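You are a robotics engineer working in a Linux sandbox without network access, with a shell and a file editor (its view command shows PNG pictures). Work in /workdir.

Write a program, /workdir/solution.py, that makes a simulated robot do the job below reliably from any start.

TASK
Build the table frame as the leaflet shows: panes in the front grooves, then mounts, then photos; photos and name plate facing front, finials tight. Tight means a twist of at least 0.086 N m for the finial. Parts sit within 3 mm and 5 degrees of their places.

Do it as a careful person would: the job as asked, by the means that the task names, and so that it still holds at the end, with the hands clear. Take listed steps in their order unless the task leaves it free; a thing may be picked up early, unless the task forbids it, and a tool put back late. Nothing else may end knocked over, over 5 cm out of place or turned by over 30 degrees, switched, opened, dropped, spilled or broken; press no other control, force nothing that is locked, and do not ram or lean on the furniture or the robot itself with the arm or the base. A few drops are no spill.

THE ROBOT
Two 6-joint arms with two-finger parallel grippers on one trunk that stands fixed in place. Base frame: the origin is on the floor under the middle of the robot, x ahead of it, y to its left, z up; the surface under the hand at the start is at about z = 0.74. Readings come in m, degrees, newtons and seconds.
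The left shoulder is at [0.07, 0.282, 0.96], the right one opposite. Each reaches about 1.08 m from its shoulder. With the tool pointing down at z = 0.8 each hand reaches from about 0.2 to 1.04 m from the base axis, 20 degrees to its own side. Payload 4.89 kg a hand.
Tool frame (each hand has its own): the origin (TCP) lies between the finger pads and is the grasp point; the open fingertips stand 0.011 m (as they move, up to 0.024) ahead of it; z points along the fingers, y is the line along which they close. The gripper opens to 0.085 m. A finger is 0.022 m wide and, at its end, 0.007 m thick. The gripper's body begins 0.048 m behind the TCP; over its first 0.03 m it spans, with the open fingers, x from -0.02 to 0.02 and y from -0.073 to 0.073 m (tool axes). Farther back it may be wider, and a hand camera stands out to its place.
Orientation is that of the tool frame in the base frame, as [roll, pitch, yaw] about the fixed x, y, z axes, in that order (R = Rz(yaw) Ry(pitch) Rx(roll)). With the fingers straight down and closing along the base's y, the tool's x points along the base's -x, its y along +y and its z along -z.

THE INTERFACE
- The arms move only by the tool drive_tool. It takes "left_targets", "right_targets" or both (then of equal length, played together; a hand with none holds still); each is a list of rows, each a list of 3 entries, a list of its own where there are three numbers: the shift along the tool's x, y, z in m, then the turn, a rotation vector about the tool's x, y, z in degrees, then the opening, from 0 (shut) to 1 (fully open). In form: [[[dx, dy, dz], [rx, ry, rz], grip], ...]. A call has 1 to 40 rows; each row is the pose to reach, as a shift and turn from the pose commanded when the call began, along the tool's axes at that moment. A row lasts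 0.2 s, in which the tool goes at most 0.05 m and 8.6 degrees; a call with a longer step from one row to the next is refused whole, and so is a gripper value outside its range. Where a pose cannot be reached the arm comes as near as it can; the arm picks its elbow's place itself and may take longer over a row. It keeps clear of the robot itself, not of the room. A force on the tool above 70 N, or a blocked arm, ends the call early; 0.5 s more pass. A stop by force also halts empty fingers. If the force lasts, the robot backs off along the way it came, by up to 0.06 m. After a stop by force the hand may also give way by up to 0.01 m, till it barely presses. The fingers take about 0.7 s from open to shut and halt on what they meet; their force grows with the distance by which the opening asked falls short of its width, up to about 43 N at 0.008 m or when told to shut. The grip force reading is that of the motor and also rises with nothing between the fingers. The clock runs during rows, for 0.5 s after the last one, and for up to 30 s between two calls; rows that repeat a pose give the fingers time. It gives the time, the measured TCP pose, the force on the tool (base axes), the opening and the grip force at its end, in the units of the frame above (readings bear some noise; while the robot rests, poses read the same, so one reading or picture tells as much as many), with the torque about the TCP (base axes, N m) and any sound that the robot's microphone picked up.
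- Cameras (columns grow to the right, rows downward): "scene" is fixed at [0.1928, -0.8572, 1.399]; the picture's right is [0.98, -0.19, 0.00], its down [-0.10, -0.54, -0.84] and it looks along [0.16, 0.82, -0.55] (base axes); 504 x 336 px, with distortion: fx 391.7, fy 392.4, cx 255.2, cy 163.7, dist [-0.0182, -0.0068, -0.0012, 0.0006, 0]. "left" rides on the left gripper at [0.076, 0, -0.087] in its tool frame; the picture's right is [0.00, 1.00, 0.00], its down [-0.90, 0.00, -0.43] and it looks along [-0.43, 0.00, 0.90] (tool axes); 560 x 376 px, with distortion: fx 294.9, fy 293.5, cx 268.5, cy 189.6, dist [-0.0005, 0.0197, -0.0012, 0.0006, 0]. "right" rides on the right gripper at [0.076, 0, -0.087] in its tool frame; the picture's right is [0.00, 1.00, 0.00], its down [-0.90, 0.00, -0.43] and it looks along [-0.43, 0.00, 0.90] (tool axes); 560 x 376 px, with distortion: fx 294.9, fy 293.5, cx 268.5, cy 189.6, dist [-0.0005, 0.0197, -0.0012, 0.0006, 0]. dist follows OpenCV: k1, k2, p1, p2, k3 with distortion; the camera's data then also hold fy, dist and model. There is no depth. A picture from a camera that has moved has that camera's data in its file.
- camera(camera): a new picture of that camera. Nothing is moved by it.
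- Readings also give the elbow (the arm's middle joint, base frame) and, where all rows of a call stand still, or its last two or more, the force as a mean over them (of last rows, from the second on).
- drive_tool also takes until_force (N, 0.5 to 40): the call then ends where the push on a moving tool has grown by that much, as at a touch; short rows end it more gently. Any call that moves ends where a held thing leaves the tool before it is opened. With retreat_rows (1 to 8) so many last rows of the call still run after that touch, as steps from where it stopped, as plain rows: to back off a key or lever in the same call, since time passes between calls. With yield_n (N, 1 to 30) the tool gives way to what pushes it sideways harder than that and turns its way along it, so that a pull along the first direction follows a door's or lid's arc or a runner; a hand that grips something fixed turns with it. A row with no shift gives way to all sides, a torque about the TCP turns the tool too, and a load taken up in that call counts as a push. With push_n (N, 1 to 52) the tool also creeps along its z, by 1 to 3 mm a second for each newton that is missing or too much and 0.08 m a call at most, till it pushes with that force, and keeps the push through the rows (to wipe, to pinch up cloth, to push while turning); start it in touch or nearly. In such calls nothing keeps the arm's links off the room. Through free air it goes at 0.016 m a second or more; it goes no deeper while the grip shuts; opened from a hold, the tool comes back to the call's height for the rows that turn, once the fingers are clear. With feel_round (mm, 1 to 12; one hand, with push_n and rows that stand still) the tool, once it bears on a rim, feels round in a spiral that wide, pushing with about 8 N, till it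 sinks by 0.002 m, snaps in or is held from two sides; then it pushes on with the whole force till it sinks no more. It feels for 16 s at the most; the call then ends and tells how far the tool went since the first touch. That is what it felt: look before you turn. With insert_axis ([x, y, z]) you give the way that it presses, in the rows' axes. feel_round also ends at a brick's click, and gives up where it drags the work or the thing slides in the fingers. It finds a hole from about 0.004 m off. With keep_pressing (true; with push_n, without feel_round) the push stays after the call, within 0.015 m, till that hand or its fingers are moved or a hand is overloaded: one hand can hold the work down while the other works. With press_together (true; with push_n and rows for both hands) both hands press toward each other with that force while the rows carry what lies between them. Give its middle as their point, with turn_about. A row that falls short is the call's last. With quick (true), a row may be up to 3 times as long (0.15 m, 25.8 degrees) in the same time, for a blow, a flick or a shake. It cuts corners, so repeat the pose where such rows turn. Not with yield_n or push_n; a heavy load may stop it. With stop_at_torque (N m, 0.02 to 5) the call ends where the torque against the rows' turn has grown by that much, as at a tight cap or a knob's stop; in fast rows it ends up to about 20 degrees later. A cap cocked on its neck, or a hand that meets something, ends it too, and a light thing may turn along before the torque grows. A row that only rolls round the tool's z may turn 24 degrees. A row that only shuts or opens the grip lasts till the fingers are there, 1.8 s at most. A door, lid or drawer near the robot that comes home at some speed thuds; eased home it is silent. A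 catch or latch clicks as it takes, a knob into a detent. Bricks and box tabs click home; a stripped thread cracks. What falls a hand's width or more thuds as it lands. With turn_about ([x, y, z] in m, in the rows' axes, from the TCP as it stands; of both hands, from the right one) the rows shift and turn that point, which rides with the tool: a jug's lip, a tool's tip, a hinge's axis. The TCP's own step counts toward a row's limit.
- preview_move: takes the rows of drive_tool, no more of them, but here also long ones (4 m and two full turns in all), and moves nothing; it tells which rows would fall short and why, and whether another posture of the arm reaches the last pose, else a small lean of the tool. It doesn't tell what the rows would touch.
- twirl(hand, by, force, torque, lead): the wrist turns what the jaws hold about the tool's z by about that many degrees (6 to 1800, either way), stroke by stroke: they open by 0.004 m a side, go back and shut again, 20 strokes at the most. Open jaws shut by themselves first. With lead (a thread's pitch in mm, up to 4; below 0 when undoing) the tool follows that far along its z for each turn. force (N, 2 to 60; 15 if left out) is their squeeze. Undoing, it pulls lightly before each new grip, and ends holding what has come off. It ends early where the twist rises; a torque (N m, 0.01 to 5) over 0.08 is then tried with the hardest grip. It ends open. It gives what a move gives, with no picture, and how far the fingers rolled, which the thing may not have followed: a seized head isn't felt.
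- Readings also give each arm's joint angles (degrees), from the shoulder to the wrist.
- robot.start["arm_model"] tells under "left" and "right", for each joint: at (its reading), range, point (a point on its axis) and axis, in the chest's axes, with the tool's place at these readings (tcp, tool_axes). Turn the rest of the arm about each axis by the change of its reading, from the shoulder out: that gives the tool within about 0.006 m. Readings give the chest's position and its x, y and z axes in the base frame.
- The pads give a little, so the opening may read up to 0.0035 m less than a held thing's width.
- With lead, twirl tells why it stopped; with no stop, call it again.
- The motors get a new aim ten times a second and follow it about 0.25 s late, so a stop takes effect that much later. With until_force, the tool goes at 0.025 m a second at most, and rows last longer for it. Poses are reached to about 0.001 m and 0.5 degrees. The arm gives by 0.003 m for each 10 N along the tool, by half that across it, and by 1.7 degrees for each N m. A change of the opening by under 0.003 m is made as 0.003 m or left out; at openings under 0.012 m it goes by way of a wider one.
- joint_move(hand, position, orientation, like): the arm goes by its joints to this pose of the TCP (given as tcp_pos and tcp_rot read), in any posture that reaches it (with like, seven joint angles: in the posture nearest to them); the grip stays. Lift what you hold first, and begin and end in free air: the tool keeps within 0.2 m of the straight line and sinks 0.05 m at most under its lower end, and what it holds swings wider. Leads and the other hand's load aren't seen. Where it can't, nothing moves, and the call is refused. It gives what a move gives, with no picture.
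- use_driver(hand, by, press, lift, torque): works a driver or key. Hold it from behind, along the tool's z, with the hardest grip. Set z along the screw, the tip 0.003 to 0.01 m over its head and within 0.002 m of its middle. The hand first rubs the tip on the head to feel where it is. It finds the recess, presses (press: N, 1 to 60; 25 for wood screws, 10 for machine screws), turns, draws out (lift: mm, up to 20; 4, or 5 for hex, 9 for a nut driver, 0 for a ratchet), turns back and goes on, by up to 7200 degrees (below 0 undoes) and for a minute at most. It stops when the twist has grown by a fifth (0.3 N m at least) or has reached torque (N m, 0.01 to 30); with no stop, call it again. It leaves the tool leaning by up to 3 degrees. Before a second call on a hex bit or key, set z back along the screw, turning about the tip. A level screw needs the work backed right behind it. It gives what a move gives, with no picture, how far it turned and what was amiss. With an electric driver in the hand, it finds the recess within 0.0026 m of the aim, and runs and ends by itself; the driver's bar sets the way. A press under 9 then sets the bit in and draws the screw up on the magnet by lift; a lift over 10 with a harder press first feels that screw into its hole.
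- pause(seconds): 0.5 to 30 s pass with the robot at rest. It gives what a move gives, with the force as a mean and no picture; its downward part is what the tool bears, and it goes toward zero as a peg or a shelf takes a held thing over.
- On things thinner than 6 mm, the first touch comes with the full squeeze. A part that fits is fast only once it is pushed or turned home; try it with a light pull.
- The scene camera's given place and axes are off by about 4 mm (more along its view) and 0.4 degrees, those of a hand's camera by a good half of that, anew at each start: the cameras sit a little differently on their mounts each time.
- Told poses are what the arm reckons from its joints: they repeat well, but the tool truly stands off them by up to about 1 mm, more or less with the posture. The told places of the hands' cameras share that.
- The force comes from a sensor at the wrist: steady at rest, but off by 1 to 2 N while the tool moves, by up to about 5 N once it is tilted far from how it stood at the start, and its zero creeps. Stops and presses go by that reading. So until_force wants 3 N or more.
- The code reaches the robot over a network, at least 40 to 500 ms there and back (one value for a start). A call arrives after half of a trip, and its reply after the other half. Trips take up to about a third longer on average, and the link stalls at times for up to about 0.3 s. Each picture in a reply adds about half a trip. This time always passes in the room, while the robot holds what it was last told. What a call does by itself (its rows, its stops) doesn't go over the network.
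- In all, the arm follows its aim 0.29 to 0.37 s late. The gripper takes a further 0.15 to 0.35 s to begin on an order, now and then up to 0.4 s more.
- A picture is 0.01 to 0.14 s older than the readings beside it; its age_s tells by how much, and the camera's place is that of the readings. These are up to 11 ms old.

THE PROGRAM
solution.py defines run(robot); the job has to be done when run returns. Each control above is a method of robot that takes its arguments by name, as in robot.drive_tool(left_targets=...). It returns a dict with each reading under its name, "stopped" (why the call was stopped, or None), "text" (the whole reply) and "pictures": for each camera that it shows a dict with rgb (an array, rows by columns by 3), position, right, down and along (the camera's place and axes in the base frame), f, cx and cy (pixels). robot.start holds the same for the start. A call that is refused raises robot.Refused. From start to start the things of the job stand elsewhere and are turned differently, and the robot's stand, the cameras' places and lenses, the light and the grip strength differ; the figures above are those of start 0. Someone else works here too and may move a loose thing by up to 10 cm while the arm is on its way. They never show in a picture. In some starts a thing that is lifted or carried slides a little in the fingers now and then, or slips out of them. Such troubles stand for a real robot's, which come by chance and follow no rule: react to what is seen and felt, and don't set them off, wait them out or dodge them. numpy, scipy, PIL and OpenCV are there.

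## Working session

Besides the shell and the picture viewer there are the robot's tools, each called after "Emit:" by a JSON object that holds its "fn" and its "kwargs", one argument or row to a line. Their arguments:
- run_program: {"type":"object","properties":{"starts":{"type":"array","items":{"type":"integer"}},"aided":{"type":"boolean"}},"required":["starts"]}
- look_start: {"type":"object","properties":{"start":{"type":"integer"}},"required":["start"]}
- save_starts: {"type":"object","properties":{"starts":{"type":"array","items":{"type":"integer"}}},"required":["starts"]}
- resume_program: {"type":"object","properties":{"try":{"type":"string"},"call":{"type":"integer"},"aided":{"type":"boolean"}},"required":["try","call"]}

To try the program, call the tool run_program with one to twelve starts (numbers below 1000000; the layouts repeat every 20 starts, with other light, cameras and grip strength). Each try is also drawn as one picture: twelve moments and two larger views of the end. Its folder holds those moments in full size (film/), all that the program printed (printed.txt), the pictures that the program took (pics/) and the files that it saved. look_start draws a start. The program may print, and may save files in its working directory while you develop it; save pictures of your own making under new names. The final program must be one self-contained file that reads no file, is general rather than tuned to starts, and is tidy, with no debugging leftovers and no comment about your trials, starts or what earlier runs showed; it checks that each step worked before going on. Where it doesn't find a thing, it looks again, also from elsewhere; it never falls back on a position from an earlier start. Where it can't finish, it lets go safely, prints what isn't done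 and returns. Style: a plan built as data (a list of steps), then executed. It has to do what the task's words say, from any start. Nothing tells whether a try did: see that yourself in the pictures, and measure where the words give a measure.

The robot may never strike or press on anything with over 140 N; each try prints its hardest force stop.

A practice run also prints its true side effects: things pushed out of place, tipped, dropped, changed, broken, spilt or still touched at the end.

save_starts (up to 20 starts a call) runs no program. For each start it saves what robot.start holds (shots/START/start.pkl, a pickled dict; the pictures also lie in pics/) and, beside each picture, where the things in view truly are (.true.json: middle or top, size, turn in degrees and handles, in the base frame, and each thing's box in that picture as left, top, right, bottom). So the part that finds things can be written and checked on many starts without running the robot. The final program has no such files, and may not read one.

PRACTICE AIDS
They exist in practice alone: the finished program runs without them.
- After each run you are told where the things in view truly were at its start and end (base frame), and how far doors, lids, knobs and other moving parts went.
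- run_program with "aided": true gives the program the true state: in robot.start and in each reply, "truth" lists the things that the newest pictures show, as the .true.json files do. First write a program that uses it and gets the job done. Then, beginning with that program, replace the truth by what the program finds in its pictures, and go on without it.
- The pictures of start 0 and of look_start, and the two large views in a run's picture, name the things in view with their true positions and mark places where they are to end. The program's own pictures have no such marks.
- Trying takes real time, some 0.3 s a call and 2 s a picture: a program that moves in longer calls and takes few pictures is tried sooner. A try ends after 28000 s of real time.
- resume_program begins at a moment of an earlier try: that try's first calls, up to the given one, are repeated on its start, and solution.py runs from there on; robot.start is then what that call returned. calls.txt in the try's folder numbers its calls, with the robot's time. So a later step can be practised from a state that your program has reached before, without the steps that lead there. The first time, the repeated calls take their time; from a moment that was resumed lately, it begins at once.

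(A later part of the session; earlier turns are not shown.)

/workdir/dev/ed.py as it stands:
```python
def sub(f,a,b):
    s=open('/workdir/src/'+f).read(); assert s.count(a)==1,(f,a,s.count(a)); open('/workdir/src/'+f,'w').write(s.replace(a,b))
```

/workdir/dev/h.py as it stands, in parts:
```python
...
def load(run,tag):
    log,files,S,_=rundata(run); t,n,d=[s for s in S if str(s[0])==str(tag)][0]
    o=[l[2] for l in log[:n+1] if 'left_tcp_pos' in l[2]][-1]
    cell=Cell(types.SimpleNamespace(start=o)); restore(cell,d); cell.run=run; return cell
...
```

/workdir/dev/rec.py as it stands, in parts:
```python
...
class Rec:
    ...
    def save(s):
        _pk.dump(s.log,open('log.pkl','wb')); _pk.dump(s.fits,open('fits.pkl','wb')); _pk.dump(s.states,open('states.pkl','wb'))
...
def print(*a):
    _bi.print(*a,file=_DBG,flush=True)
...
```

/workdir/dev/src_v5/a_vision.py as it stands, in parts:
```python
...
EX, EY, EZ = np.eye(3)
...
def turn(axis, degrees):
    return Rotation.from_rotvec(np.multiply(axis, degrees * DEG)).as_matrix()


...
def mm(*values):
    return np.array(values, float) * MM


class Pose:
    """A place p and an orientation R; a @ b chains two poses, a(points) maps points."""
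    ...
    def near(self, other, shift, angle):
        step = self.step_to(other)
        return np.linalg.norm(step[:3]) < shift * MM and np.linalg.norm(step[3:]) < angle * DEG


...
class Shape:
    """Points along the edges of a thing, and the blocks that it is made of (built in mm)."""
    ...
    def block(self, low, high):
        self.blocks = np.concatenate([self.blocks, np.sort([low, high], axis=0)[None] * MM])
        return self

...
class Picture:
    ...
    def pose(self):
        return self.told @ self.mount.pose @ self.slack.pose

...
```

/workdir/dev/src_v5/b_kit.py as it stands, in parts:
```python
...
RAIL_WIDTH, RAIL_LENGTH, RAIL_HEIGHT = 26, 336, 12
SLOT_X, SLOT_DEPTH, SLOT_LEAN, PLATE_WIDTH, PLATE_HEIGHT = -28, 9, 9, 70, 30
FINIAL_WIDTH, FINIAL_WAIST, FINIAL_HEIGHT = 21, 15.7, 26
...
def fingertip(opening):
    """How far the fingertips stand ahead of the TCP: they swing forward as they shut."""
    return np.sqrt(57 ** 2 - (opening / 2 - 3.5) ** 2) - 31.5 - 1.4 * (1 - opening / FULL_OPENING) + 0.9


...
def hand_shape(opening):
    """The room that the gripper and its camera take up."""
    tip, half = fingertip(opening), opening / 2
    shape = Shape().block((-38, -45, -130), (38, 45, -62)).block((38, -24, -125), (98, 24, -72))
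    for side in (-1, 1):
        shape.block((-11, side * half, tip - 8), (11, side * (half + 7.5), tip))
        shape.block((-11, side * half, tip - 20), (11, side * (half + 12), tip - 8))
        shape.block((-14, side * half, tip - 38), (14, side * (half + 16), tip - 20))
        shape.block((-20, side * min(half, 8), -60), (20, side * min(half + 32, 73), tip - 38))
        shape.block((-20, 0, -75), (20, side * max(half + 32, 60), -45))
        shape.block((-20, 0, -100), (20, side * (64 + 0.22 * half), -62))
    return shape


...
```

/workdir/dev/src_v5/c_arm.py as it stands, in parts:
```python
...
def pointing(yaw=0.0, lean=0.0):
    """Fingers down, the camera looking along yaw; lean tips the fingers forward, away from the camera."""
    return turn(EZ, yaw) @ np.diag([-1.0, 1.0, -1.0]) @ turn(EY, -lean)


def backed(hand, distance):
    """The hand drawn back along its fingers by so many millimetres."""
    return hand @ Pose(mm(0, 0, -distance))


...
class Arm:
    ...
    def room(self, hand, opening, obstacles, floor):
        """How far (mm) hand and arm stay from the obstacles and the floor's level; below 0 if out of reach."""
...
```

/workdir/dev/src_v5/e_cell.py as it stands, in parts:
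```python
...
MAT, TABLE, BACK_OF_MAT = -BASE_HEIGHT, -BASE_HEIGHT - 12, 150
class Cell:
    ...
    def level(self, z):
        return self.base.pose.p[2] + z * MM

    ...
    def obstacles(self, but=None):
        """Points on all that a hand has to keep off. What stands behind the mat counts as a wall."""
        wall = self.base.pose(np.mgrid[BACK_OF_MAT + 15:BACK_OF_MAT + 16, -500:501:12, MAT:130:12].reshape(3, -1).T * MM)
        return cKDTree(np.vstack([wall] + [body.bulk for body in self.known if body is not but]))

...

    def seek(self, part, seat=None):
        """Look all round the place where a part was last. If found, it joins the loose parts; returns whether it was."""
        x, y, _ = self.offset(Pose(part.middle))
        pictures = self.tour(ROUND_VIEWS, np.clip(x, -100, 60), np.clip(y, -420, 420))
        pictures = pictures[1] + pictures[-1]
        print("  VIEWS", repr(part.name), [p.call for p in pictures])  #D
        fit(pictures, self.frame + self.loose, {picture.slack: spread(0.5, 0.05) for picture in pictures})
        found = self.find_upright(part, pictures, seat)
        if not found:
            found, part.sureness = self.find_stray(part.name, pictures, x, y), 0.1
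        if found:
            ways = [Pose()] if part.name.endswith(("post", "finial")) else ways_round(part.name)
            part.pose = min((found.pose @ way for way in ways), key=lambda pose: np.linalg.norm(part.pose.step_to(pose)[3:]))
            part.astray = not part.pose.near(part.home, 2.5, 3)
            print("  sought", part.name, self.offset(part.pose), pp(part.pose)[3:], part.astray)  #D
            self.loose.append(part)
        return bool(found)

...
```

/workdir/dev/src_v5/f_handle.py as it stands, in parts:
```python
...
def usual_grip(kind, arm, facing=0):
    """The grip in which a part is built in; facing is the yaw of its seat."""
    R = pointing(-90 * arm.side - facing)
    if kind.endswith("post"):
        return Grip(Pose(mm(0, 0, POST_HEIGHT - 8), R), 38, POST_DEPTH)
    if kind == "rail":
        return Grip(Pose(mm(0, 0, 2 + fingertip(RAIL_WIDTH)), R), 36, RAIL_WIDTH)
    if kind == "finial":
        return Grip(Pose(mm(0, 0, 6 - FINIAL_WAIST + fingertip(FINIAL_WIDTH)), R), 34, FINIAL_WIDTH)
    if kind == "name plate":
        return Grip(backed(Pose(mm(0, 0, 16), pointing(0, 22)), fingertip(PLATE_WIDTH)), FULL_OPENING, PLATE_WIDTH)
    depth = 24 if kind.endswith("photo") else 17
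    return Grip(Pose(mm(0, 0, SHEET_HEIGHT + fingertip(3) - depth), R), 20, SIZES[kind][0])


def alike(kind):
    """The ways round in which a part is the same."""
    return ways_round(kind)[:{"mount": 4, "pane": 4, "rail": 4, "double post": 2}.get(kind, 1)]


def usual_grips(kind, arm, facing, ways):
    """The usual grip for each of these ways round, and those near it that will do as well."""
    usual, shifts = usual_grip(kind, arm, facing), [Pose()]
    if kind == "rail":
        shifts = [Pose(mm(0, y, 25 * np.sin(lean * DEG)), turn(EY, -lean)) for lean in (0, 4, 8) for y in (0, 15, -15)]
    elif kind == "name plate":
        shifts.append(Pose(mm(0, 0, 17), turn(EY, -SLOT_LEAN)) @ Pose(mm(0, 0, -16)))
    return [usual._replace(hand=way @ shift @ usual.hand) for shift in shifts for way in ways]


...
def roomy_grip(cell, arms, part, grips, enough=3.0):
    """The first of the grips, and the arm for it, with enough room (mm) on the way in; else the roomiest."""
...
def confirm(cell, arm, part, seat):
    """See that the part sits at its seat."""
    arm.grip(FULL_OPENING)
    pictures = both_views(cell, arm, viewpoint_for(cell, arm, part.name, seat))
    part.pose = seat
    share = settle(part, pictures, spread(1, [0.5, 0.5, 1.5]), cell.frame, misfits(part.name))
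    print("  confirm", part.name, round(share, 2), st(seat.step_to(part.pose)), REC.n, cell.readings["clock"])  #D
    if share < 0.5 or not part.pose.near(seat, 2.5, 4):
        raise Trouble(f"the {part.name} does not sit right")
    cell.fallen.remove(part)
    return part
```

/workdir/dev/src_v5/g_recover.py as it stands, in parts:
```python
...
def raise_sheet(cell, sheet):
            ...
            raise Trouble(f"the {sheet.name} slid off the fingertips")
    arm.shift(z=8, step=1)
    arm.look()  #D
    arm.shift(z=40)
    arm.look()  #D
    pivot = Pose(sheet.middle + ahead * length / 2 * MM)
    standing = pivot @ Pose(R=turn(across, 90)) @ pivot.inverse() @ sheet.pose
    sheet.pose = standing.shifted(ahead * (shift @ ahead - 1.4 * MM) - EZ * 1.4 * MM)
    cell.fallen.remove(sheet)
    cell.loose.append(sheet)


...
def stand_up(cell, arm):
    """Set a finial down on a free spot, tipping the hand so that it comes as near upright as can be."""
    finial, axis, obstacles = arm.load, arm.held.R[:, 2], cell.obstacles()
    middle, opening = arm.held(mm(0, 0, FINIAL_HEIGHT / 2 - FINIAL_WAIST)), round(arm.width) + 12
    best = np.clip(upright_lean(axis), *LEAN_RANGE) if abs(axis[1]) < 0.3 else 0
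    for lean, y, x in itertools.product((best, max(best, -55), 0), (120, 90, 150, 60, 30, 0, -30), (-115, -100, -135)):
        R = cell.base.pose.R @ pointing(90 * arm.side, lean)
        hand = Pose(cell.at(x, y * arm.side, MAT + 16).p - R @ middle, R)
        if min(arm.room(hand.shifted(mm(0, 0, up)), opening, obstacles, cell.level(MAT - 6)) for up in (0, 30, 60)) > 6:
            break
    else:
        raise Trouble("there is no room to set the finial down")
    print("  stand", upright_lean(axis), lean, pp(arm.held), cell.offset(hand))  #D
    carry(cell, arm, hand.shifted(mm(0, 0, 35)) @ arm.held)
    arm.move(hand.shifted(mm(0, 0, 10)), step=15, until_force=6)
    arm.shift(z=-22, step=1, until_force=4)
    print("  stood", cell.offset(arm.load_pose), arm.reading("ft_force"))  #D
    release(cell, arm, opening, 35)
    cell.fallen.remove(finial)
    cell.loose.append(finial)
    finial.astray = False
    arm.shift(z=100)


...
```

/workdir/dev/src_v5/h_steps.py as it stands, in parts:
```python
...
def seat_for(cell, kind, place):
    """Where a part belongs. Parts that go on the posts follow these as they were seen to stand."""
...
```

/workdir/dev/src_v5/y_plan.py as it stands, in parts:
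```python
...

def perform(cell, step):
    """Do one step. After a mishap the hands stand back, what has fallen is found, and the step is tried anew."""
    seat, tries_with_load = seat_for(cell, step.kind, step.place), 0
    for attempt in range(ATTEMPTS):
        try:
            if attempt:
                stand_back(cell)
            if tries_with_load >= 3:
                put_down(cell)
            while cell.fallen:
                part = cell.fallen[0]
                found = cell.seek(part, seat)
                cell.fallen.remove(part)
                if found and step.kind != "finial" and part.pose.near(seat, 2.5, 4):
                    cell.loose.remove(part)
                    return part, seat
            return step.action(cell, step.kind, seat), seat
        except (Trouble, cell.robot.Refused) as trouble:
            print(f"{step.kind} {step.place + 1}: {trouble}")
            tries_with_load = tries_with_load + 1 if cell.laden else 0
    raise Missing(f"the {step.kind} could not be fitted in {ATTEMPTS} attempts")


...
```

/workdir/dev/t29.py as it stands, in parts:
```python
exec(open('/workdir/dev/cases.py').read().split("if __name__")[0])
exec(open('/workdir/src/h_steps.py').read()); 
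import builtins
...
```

```bash
cd /workdir && cat dev/t56.py; echo ------; cat dev/t43.py; echo ------; cat dev/t58.py; echo -----; cat dev/h.py; grep -n "STEP name" -A40 runs/023_start208/dbg.txt | cut -c1-220
```

```text
# offline check: nominal grips, views and low ways under the new limits
exec(open('/workdir/dev/h.py').read())
import builtins
for run in sys.argv[1:]:
    log,files,S,dbg=rundata(run); tags=[s[0] for s in S]
    cell=load(run,'survey')
    bad=[(a.name,v) for a in cell.arms.values() for v in BASE_VIEWS+SIDE_VIEWS+FRONT_VIEWS if not a.posture(cell.viewing_hand(a,*v)).in_reach]
    rv=[sum(a.posture(cell.viewing_hand(a,x+v[0],y*a.side+v[1],*v[2:])).in_reach for a in cell.arms.values() if y*a.side>-130 for v in ROUND_VIEWS) for x in (-100,60) for y in (-420,-250,0,250,420)]
    print(run,cell.base.pose.p,'views out of reach',bad,rv,[a.posture(Pose((0.42, 0.45 * a.side, 1.122), pointing(-45 * a.side))).in_reach for a in cell.arms.values()])
    for i,step in enumerate(PLAN):
        tag='survey' if i==0 else i-1
        if tag not in tags: break
        cell=load(run,tag); seat=seat_for(cell,step.kind,step.place)
        parts=[p for p in cell.loose if p.name==step.kind]
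        if not parts: continue
        part=min(parts,key=lambda p:np.linalg.norm(p.pose.p-seat.p)); arm=cell.arm_for(part.pose)
        facing=180*(seat.R[:,0]@cell.base.pose.R[:,0]<0)
        if part.name=='finial':
            if part.pose.tilt>20: continue
            part.pose=Pose(part.pose.p)
        out=[]; print=lambda *a: out.append(a[1])
        try: arm,grip=roomy_grip(cell,[arm],part,usual_grips(step.kind,arm,facing,[Pose()]))
        except Missing as e: builtins.print('   ',step.kind,'MISSING'); continue
        finally: print=builtins.print
        if out[0]<3: print('   ',step.kind,'room',out)
        if step.kind.endswith(('post','finial')):
            hand=(part.pose@grip.hand).shifted(mm(0,0,40)); cell.loose.remove(part)
            cell.readings=dict(cell.readings); cell.readings[arm.name+'_tcp_pos']=hand.p; cell.readings[arm.name+'_tcp_rot']=Rotation.from_matrix(hand.R).as_euler('xyz',degrees=True); cell.readings[arm.name+'_gripper_width']=grip.width*MM
            arm.load,arm.held=part,grip.hand.inverse(); t=time.time()
            w=low_way(cell,arm,arm.hand_for(seat@Pose(mm(0,0,32))),hand.p[2]+0.171)
            print('   ',step.kind,[(int(cell.offset(h)[0]),int((h.p[2]-hand.p[2])/MM+.5)) for h in w],round(time.time()-t,2))
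------
exec(open('/workdir/dev/h.py').read())
import re,time
for run in sys.argv[1:]:
    log,files,S,dbg=rundata(run)
    m=re.findall(r'confirm name plate (\S+) \[(.*?)\] (\d+)',dbg)
    if not m: continue
    call=int(m[0][2]); cell=load(run,17)
    cs=[c for c in sorted(files) if c<=call][-2:]
    ps=[pic(cell,c) for c in cs]
    fit(ps,cell.frame,{p.slack:spread(0.7,0.08) for p in ps},[],reaches=(2,1.2,0.9))
    seat=seat_for(cell,'name plate',0)
    part=Part('name plate',seat)
    share = settle(part, ps, spread(1, [0.5, 0.5, 1.5]), cell.frame, misfits(part.name))
    print(run,m[0][0],round(share,2),st(seat.step_to(part.pose)))
    if run=='018_start120':
        ps=[pic(cell,c) for c in [582, 584, 586, 588, 590, 593, 595, 597, 599, 601, 603]]
        fit(ps, cell.frame, {p.slack: spread(0.5, 0.05) for p in ps})
        part=Part('name plate',seat); part.home=[p for p in cell.loose if p.name=='name plate'][0].pose
        f=cell.find_upright(part,ps,seat); print(f and st(seat.step_to(f.pose)))
------
exec(open('/workdir/dev/h.py').read())
import re
def watch_case(run):
    log,files,S,dbg=rundata(run); seg=dbg[dbg.index('STEP name plate'):]
    call=int(re.search(r'  watch .* (\d+)\n',seg).group(1)); cell=load(run,17)
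    cs=[c for c in sorted(files) if c<=call][-2:]; ps=[pic(cell,c) for c in cs]
    F=[f for f in pickle.load(open('/workdir/runs/%s/fits.pkl'%run,'rb')) if f[0]==call and f[2] and f[2][0][0]=='name plate']
    part=Part('name plate',Pose(*F[0][2][0][1:3]))
    for p,(c,pp_,R) in zip(ps,F[0][1]): p.slack.pose=(p.told@p.mount.pose).inverse()@Pose(pp_,R)
    return cell,ps,part
if __name__=='__main__':
  for run in ['023_start%d'%i for i in range(208,216)]+['018_start120','018_start122','018_start123','018_start125']:
    cell,ps,part=watch_case(run); start=part.pose; out=[]
    for h,t in ((30,1),(29.5,1),(30.5,1),(30,0.75),(30,1.25)):
        part.shape=Shape().solid_box(t,35,0,h,1.5); part.pose=start
        sh=fit(ps,[part],{part:spread([2,1,2],[0.3,5,0.3])},cell.frame,reaches=(1.2,0.9,0.8,0.8))[part]
        out.append('%.2f %5.1f x%5.2f'%(sh,rotvec(cell.base.pose.R.T@part.pose.R)[1]/DEG,cell.offset(part.pose)[0]+28))
    print(run,' | '.join(out))
-----
exec(open('/workdir/dev/replay.py').read())
import types
REC=types.SimpleNamespace(n=0)
_src=open('/workdir/dev/rec.py').read()
exec(_src[_src.index('def _U('):_src.index('def snapshot')]); exec(_src[_src.index('def restore'):_src.index('_seek=')])
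@functools.lru_cache(2)
def rundata(run):
    f=glob.glob('/workdir/runs/%s'%run)[0]
    log=pickle.load(open(f+'/log.pkl','rb'))
    files=[x for x in sorted(glob.glob(f+'/pics/*.png'),key=lambda x:int(os.path.basename(x).split('_')[0])) if not os.path.basename(x).startswith('000')]
    cams=[i for i,l in enumerate(log) if l[0]=='camera']
    return log,dict(zip(cams,files[len(files)-len(cams):])),pickle.load(open(f+'/states.pkl','rb')),open(f+'/dbg.txt').read()
def load(run,tag):
    log,files,S,_=rundata(run); t,n,d=[s for s in S if str(s[0])==str(tag)][0]
    o=[l[2] for l in log[:n+1] if 'left_tcp_pos' in l[2]][-1]
    cell=Cell(types.SimpleNamespace(start=o)); restore(cell,d); cell.run=run; return cell
def pic(cell,call):
    log,files,_,_=rundata(cell.run); keep=cell.readings
    cell.readings=[l[2] for l in log[:call+1] if 'left_tcp_pos' in l[2]][-1]
    h=log[call][1]['camera']; data=dict(log[call][2]['pictures'][h]); data['rgb']=cv2.imread(files[call])[:,:,::-1]
    cell.robot.camera=lambda camera: {'pictures':{h:data}}
    p=cell.arms[1 if h=='left' else -1].look(); p.call=call; p.truth=log[call][2].get('truth'); cell.readings=keep; return p
def first(cell):
    log,files,S,_=rundata(cell.run); return [pic(cell,c) for c in sorted(files) if c<=S[0][1]][1:]
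209:STEP name plate 0 557
210-  inspect name plate 0.8 [-163.1    -0.48  -29.85] [-0.09 -0.58 -0.13  0.   -0.    0.03]
211-  room 3.0 left [ -6.24   0.    31.45   0.   158.     0.  ] (85, 70) [ 0.37  0.   -0.93]
212-  take name plate 70.0 [-0.7   0.23  0.16  0.1  -0.3  -0.01] [ 0.9 -1.5  1.6] 27.8
213-  watch 0.95 [ 0.53  0.08  0.3   0.06 -0.64 -0.03] 70.0 570
214-  steady 0 False [ 0.03 -0.02 -0.57  0.16 -0.09  0.1 ]
215-  probe (0, 0) True [ 0.23 -0.07  8.33  0.06 -0.09  0.06] [ 0.6 -1.6  1.9]
216-  watch 0.94 [ 0.01  0.09 -0.08  0.05 -0.55 -0.04] 70.0 577
217-  steady 0 False [-0.21  0.   -0.19 -0.19 -0.08 -0.03]
218-  probe (0, 0) True [-0.31 -0.14  8.81 -0.1  -0.08  0.01] [ 1.5 -1.1  2.2]
219-  watch 0.94 [-0.16 -0.08  0.07 -0.03 -0.23  0.02] 70.0 584
220-  steady 0 True [ 0.34 -0.26  8.42 -0.05  0.13  0.1 ]
221-  probe (0.5, 0) True [ 0.84 -0.26 20.42 -0.05  0.13  0.1 ] [ 0.6 -1.8  1. ]
222-  watch 0.95 [-0.14  0.03  0.13  0.04 -0.2  -0.04] 70.0 590
223-  steady 0 False [ 0.04 -0.09 -0.09 -0.1   0.01 -0.01]
224-  probe (-0.5, 0) True [-1.16 -0.34  8.61 -0.01  0.01 -0.07] [ 0.8 -1.8  2. ]
225-  watch 0.94 [ 0.05 -0.04  0.01 -0.04 -0.    0.02] 70.0 597
226-  steady 0 True [ 1.16  0.22  8.59 -0.12 -0.05  0.01]
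227-  probe (0, 0.8) True [ 1.16  1.02 20.59 -0.12 -0.05  0.01] [-0.2 -1.9  2. ]
228-  watch 0.95 [-0.23 -0.15  0.1  -0.02 -0.23  0.01] 70.0 603
229-  steady 0 True [-0.36  0.    8.99  0.43  0.07  0.03]
230-  probe (0, -0.8) True [-0.36 -0.8  20.99  0.43  0.07  0.03] [ 0.1 -0.9  2.1]
231-  watch 0.94 [ 0.12  0.11 -0.09  0.04  0.08 -0.04] 70.0 609
232-  steady 0 True [-0.49  0.19  8.71  0.    0.19  0.04]
233-  probe (1, 0) True [ 0.51  0.19 20.71  0.    0.19  0.04] [ 0.2 -1.4  1.7]
234-  watch 0.96 [ 0.16  0.05 -0.01 -0.03 -0.    0.  ] 70.0 615
235-  steady 1 False [ 0.13  0.07  0.14 -0.16 -0.14 -0.  ]
236-  probe (-1, 0) True [-0.82  0.02  8.85 -0.07 -0.24 -0.07] [ 1.2 -1.5  1.7]
237-  watch 0.95 [ 0.11  0.   -0.07  0.    0.1  -0.01] 70.0 623
238-  steady 0 False [ 0.02 -0.17 -0.12 -0.09 -0.01 -0.01]
239-  probe (0, 0) False [ 0.51 -0.07  1.87 -0.09 -0.01 -0.01] [ 0.3 -1.3  1.2]
240-  lower [ 0.26 -0.32 -0.12  0.01 -0.11 -0.08] [ 1.1 -1.5  2.2]
241-  confirm name plate 0.71 [-1.12 -0.09  0.69  0.25  8.75 -0.04] 634 1816.3
242-name plate 1: the name plate does not sit right
243-  VIEWS 'name plate' [640, 642, 644, 646, 648, 651, 653, 655, 657, 659, 661]
244-  guess 0.77 [ 0.48 -0.38 -1.46 -0.18 -0.42 -0.11]
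245-  sought name plate [-27.52  -0.38 -10.46] [-0.18 -0.42 -0.12] True
246-UNDONE []
```

```bash
cd /workdir && cat > /tmp/e1.py <<'P'
exec(open('/workdir/dev/ed.py').read())
sub('a_vision.py' if 'PLATE_WIDTH, PLATE_HEIGHT = -28' in open('/workdir/src/a_vision.py').read() else 'b_kit.py','= -28, 9, 9, 70, 30','= -28, 9, 9, 70, 29.5')
sub('f_handle.py','Pose(mm(0, 0, 16), pointing(0, 22))','Pose(mm(0, 0, 17), pointing(0, 27))')
sub('f_handle.py','Pose(mm(0, 0, 17), turn(EY, -SLOT_LEAN)) @ Pose(mm(0, 0, -16))','Pose(mm(0, 0, 18), turn(EY, -SLOT_LEAN)) @ Pose(mm(0, 0, -17))')
sub('b_kit.py','''    shape = Shape().block((-38, -45, -130), (38, 45, -62)).block((38, -24, -125), (98, 24, -72))
''','''    shape = Shape().block((-38, -45, -130), (38, 45, -62))
    shape.block((38, -24, -125), (98, 24, -72)).block((-58, -24, -130), (-38, 24, -82))
''')
sub('e_cell.py','''    def seek(self, part, seat=None):''','''    def regain(self, part, astray):
        """Note that a part that was out of hand is known to be at its pose."""
        self.fallen.remove(part)
        self.loose.append(part)
        part.astray = astray

    def seek(self, part, seat=None):''')
sub('g_recover.py','''    cell.fallen.remove(sheet)
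    cell.loose.append(sheet)
''','''    cell.regain(sheet, astray=True)
''')
sub('g_recover.py','''    cell.fallen.remove(finial)
    cell.loose.append(finial)
    finial.astray = False
''','''    cell.regain(finial, astray=False)
''')
sub('f_handle.py','''    if share < 0.5 or not part.pose.near(seat, 2.5, 4):
        raise''','''    if share < 0.5 or not part.pose.near(seat, 2.5, 4):
        if share > 0.6 and part.name == "name plate":
            cell.regain(part, astray=True)
        raise''')
sub('h_steps.py' if 'def perform' in open('/workdir/src/h_steps.py').read() else 'y_plan.py','if found and step.kind != "finial" and','if found and step.kind not in ("finial", "name plate") and')
P
python3 /tmp/e1.py && python3 dev/t43.py 018_start120 023_start208 023_start209 023_start210 023_start211 023_start212 023_start213 023_start214 023_start215; python3 dev/t56.py 018_start120 023_start211 023_start213 | cut -c1-200
```

```text
018_start120 0.57 0.87 [-0.7  -0.46 -0.11  0.17  9.18  0.06]
  guess 0.85 [-1.01 -0.39  0.04  0.31  9.57 -0.06]
[-1.01 -0.39  0.04  0.31  9.57 -0.06]
023_start208 0.71 0.85 [-0.97 -0.23 -0.24 -0.11  9.06 -0.06]
023_start209 0.79 0.79 [-0.16 -0.42 -0.17  0.25  0.1  -0.33]
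023_start210 0.72 0.73 [-0.17 -0.27 -0.01 -0.13  0.06 -0.34]
023_start211 0.73 0.76 [ 0.08  0.03 -0.18  0.11  0.11 -0.22]
023_start212 0.78 0.78 [-0.17 -0.18  0.08  0.14 -0.06 -0.35]
023_start213 0.85 0.78 [ 0.01 -0.16 -0.36  0.02 -0.02  0.11]
023_start214 0.77 0.76 [ 0.46  0.1  -0.23  0.09 -0.09  0.08]
023_start215 0.82 0.78 [-0.2  -0.03 -0.35 -0.03  0.07  0.27]
018_start120 [ 0.46 -0.05  0.78] views out of reach [] [np.int64(6), np.int64(6), np.int64(11), np.int64(6), np.int64(6), np.int64(6), np.int64(6), np.int64(11), np.int64(6), np.int64(6)] [np.True_, n
    double post [(-44, 0), (-39, 0), (-34, 10), (-29, 10), (-24, 10), (-19, 10), (-14, 10), (-9, 10), (-4, 10), (0, 10)] 0.85
    end post [(-144, 0), (-138, 0), (-132, 0), (-126, 0), (-120, 0), (-114, 0), (-108, 0), (-102, 0), (-96, 0), (-90, 0), (-84, 0), (-78, 0), (-72, 0), (-66, 10), (-60, 10), (-54, 10), (-48, 10), (-42
    double post [(-45, 0), (-40, 0), (-35, 10), (-30, 10), (-25, 10), (-20, 10), (-15, 10), (-10, 10), (-5, 10), (0, 10)] 0.89
    end post [(-144, 0), (-126, 0), (-108, 0), (-90, 0), (-72, 10), (-54, 10), (-36, 10), (-18, 10), (0, 10)] 0.57
    finial [(-162, 0), (-139, 0), (-116, 60), (-93, 100), (-69, 140), (-46, 160), (-23, 160), (0, 160)] 0.37
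    finial [(-162, 0), (-139, 0), (-116, 60), (-93, 100), (-69, 140), (-46, 160), (-23, 160), (0, 160)] 0.3
023_start211 [ 0.46 -0.    0.78] views out of reach [] [np.int64(6), np.int64(6), np.int64(12), np.int64(6), np.int64(5), np.int64(6), np.int64(6), np.int64(10), np.int64(6), np.int64(4)] [np.True_, n
    double post [(-44, 0), (-39, 0), (-34, 10), (-29, 10), (-24, 10), (-19, 10), (-14, 10), (-9, 10), (-4, 10), (0, 10)] 0.89
    end post [(-144, 0), (-138, 0), (-132, 0), (-126, 0), (-120, 0), (-114, 0), (-108, 0), (-102, 0), (-96, 0), (-90, 0), (-84, 0), (-78, 0), (-72, 0), (-66, 10), (-60, 10), (-54, 10), (-48, 10), (-42
    end post [(-144, 0), (-126, 0), (-108, 0), (-90, 0), (-72, 10), (-54, 10), (-36, 10), (-18, 10), (0, 10)] 0.45
    finial [(-162, 0), (-139, 0), (-116, 60), (-93, 100), (-69, 140), (-46, 160), (-23, 160), (0, 160)] 0.36
    finial [(-162, 0), (-139, 0), (-116, 60), (-92, 100), (-69, 140), (-46, 160), (-23, 160), (0, 160)] 0.3
023_start213 [ 0.46 -0.05  0.78] views out of reach [] [np.int64(6), np.int64(6), np.int64(11), np.int64(6), np.int64(6), np.int64(6), np.int64(6), np.int64(11), np.int64(6), np.int64(6)] [np.True_, n
    double post [(-44, 0), (-39, 0), (-34, 10), (-29, 10), (-24, 10), (-19, 10), (-14, 10), (-9, 10), (-4, 10), (0, 10)] 0.73
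    end post [(-144, 0), (-138, 0), (-132, 0), (-126, 0), (-120, 0), (-114, 0), (-108, 0), (-102, 0), (-96, 0), (-90, 0), (-84, 0), (-78, 0), (-72, 0), (-66, 0), (-60, 10), (-54, 10), (-48, 10), (-42,
    double post [(-44, 0), (-39, 0), (-34, 10), (-29, 10), (-24, 10), (-19, 10), (-14, 10), (-9, 10), (-4, 10), (0, 10)] 0.89
    end post [(-144, 0), (-126, 0), (-108, 0), (-90, 0), (-72, 10), (-54, 10), (-36, 10), (-18, 10), (0, 10)] 0.55
    finial [(-162, 0), (-142, 0), (-122, 0), (-101, 80), (-81, 110), (-61, 150), (-40, 160), (-20, 160), (0, 160)] 0.21
    finial [(-114, 50), (-95, 80), (-76, 120), (-57, 150), (-38, 160), (-19, 160), (0, 160)] 0.28
```

```bash
cd /workdir && cat > dev/t59.py <<'P'
exec(open('/workdir/dev/h.py').read())
import builtins
for run in sys.argv[1:]:
    cell=load(run,17); seat=seat_for(cell,'name plate',0)
    part=[p for p in cell.loose if p.name=='name plate'][0]
    home=part.pose
    obs=cell.obstacles(but=part)
    for a in cell.arms.values():
        print(run,a.name,[(l,round(a.room(seat@backed(Pose(mm(0,0,17),pointing(0,l)),fingertip(70)),85,obs,cell.level(MAT)),1)) for l in (19,21,23,25,27,30,36,40)])
        print('    home',[(l,round(a.room(home@backed(Pose(mm(0,0,17),pointing(0,l)),fingertip(70)),85,cell.obstacles(),cell.level(MAT-2)),1)) for l in (19,21,23,25,27,30,36,40)])
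    for lean in (9,0,-9):
        part.pose=seat@Pose(mm(0,0,4.5),turn(EY,lean))@Pose(mm(0,0,-4.5))
        for a in cell.arms.values():
            try: roomy_grip(cell,[a],part,usual_grips('name plate',a,0,alike('name plate')))
            except Missing: print('missing',lean,a.name)
P
python3 dev/t59.py 023_start208 023_start213
```

```text
023_start208 left [(19, np.float64(-2.1)), (21, np.float64(0.0)), (23, np.float64(2.7)), (25, np.float64(6.3)), (27, np.float64(8.1)), (30, np.float64(7.4)), (36, np.float64(6.1)), (40, np.float64(5.3))]
    home [(19, np.float64(7.5)), (21, np.float64(7.5)), (23, np.float64(7.5)), (25, np.float64(7.5)), (27, np.float64(7.5)), (30, np.float64(7.5)), (36, np.float64(7.5)), (40, np.float64(7.5))]
023_start208 right [(19, np.float64(-2.1)), (21, np.float64(0.0)), (23, np.float64(2.7)), (25, np.float64(6.3)), (27, np.float64(8.1)), (30, np.float64(7.4)), (36, np.float64(6.1)), (40, np.float64(5.3))]
    home [(19, np.float64(7.5)), (21, np.float64(7.5)), (23, np.float64(7.5)), (25, np.float64(7.5)), (27, np.float64(7.5)), (30, np.float64(7.5)), (36, np.float64(7.5)), (40, np.float64(7.5))]
  room 3.0 left [ -9.79   0.    31.48   0.   144.     0.  ] (85, 70) [ 0.45 -0.   -0.89]
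  room 3.0 right [ -9.79   0.    31.48   0.   144.     0.  ] (85, 70) [ 0.45 -0.   -0.89]
  room 3.0 left [ -7.56   0.    31.84   0.   153.     0.  ] (85, 70) [ 0.45 -0.   -0.89]
  room 3.0 right [ -7.56   0.    31.84   0.   153.     0.  ] (85, 70) [ 0.45 -0.   -0.89]
  room 3.0 left [ -7.56   0.    31.84   0.   153.     0.  ] (85, 70) [ 0.59 -0.   -0.81]
  room 3.0 right [ -7.56   0.    31.84   0.   153.     0.  ] (85, 70) [ 0.59 -0.   -0.81]
023_start213 left [(19, np.float64(-2.1)), (21, np.float64(0.0)), (23, np.float64(2.7)), (25, np.float64(6.3)), (27, np.float64(8.1)), (30, np.float64(7.4)), (36, np.float64(6.1)), (40, np.float64(5.3))]
    home [(19, np.float64(7.5)), (21, np.float64(7.5)), (23, np.float64(7.5)), (25, np.float64(7.5)), (27, np.float64(7.5)), (30, np.float64(7.5)), (36, np.float64(7.5)), (40, np.float64(7.5))]
023_start213 right [(19, np.float64(-2.1)), (21, np.float64(0.0)), (23, np.float64(2.7)), (25, np.float64(6.3)), (27, np.float64(8.1)), (30, np.float64(7.4)), (36, np.float64(6.1)), (40, np.float64(5.3))]
    home [(19, np.float64(7.5)), (21, np.float64(7.5)), (23, np.float64(7.5)), (25, np.float64(7.5)), (27, np.float64(7.5)), (30, np.float64(7.5)), (36, np.float64(7.5)), (40, np.float64(7.5))]
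  room 3.0 left [ -9.79   0.    31.48   0.   144.     0.  ] (85, 70) [ 0.45  0.   -0.89]
  room 3.0 right [ -9.79   0.    31.48   0.   144.     0.  ] (85, 70) [ 0.45  0.   -0.89]
  room 3.0 left [ -7.56   0.    31.84   0.   153.     0.  ] (85, 70) [ 0.45  0.   -0.89]
  room 3.0 right [ -7.56   0.    31.84   0.   153.     0.  ] (85, 70) [ 0.45  0.   -0.89]
  room 3.0 left [ -7.56   0.    31.84   0.   153.     0.  ] (85, 70) [ 0.59  0.   -0.81]
  room 3.0 right [ -7.56   0.    31.84   0.   153.     0.  ] (85, 70) [ 0.59  0.   -0.81]
```

```bash
cd /workdir && ls v | head -80; ls runs | head -60; awk 'length>120{print FILENAME": "FNR": "length}' src/*.py | grep -v xx | wc -l
```

```text
a.png
a0.png
a1.png
b.png
c.png
scene0.png
scene1.png
scene2.png
scene3.png
scene4.png
002_start0
003_start0
004_start0
005_start0
005_start11
005_start2
005_start4
006_start0
007_start0
008_start0
008_start1
008_start11
008_start4
009_start4
010_start4
011_start0
011_start4
011_start5
011_start7
011_start9
012_start2
012_start3
012_start6
012_start8
013_start1
013_start10
013_start12
013_start13
013_start14
013_start3
014_start15
014_start16
014_start17
014_start18
014_start19
014_start2
015_start100
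015_start101
015_start102
015_start103
015_start104
015_start105
015_start106
015_start107
015_start108
015_start109
016_start108
017_start108
018_start120
018_start121
018_start122
018_start123
018_start124
018_start125
018_start126
018_start127
019_start127
020_start127
021_start127
022_start140
17
```

```bash
cd /workdir && python3 -c "
from PIL import Image
a=Image.open('start0/pics/000_scene.png').resize((1008,672),Image.LANCZOS); l=Image.open('start0/pics/000_left.png').resize((1008,677),Image.LANCZOS); r=Image.open('start0/pics/000_right.png').resize((1008,677),Image.LANCZOS)
m=Image.new('RGB',(2016,1354)); m.paste(l,(0,0)); m.paste(r,(1008,0)); m.paste(a,(0,677)); m.save('v/a.png')"; ls runs/00[2-4]_start0 runs/002_start0/pics | head -60
```

```text
runs/002_start0:
calls.txt
film
film.png
log.pkl
pics
printed.txt
solution.py

runs/002_start0/pics:
000_left.json
000_left.png
000_right.json
000_right.png
000_scene.json
000_scene.png
005_right.json
005_right.png
007_right.json
007_right.png
009_right.json
009_right.png
012_right.json
012_right.png
014_right.json
014_right.png
017_right.json
017_right.png
019_right.json
019_right.png
022_right.json
022_right.png
024_left.json
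024_left.png

runs/003_start0:
calls.txt
film
film.png
log.pkl
pics
printed.txt
solution.py

runs/004_start0:
calls.txt
film
film.png
log.pkl
pics
printed.txt
solution.py
```

View /workdir/v/a.png

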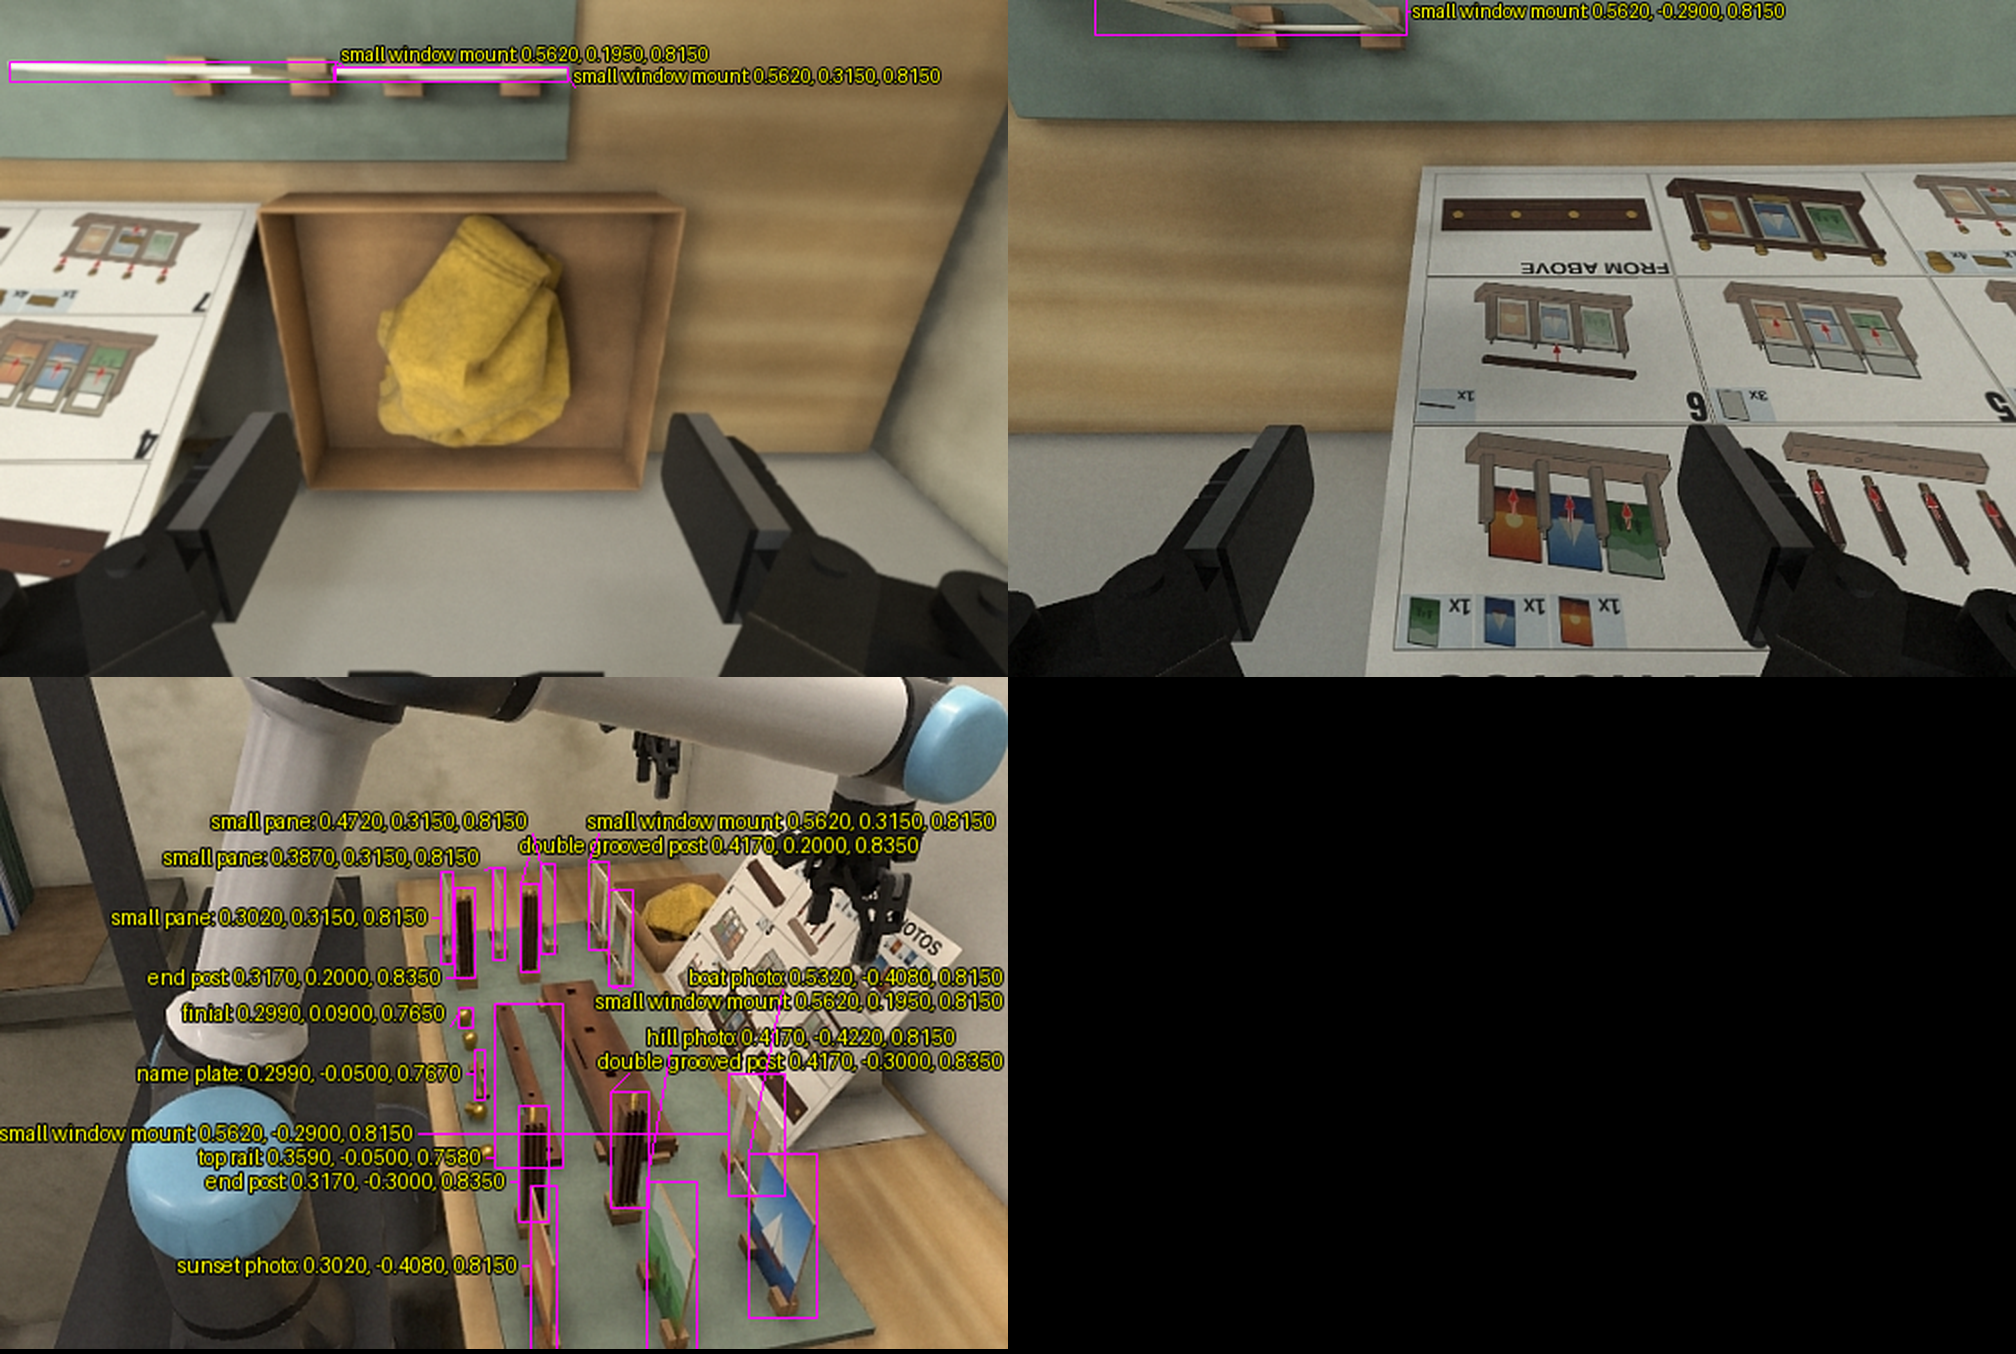

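```bash
cd /workdir && ls shots | tr '\n' ' '; python3 - <<'P'
from PIL import Image
import glob,os,pickle
ds=sorted(glob.glob('shots/*'),key=lambda d:int(os.path.basename(d)))[:20]
m=Image.new('RGB',(5*400,4*300))
for i,d in enumerate(ds):
    s=pickle.load(open(d+'/start.pkl','rb'))
    import numpy as np
    best=max(('left','right'),key=lambda c:(np.array(s['pictures'][c]['rgb'])[60:340].std(axis=2)>35).sum()*0+((np.array(s['pictures'][c]['rgb'])[60:340].astype(int)@[-1,0,1])>30).sum())
    im=Image.fromarray(np.array(s['pictures'][best]['rgb'],np.uint8)).rotate(180).resize((400,300),Image.LANCZOS)
    m.paste(im,(400*(i%5),300*(i//5)))
m.save('v/a.png')
P
```

```text
0 1 10 11 12 13 14 15 16 17 18 19 2 3 4 5 6 7 8 9 
```

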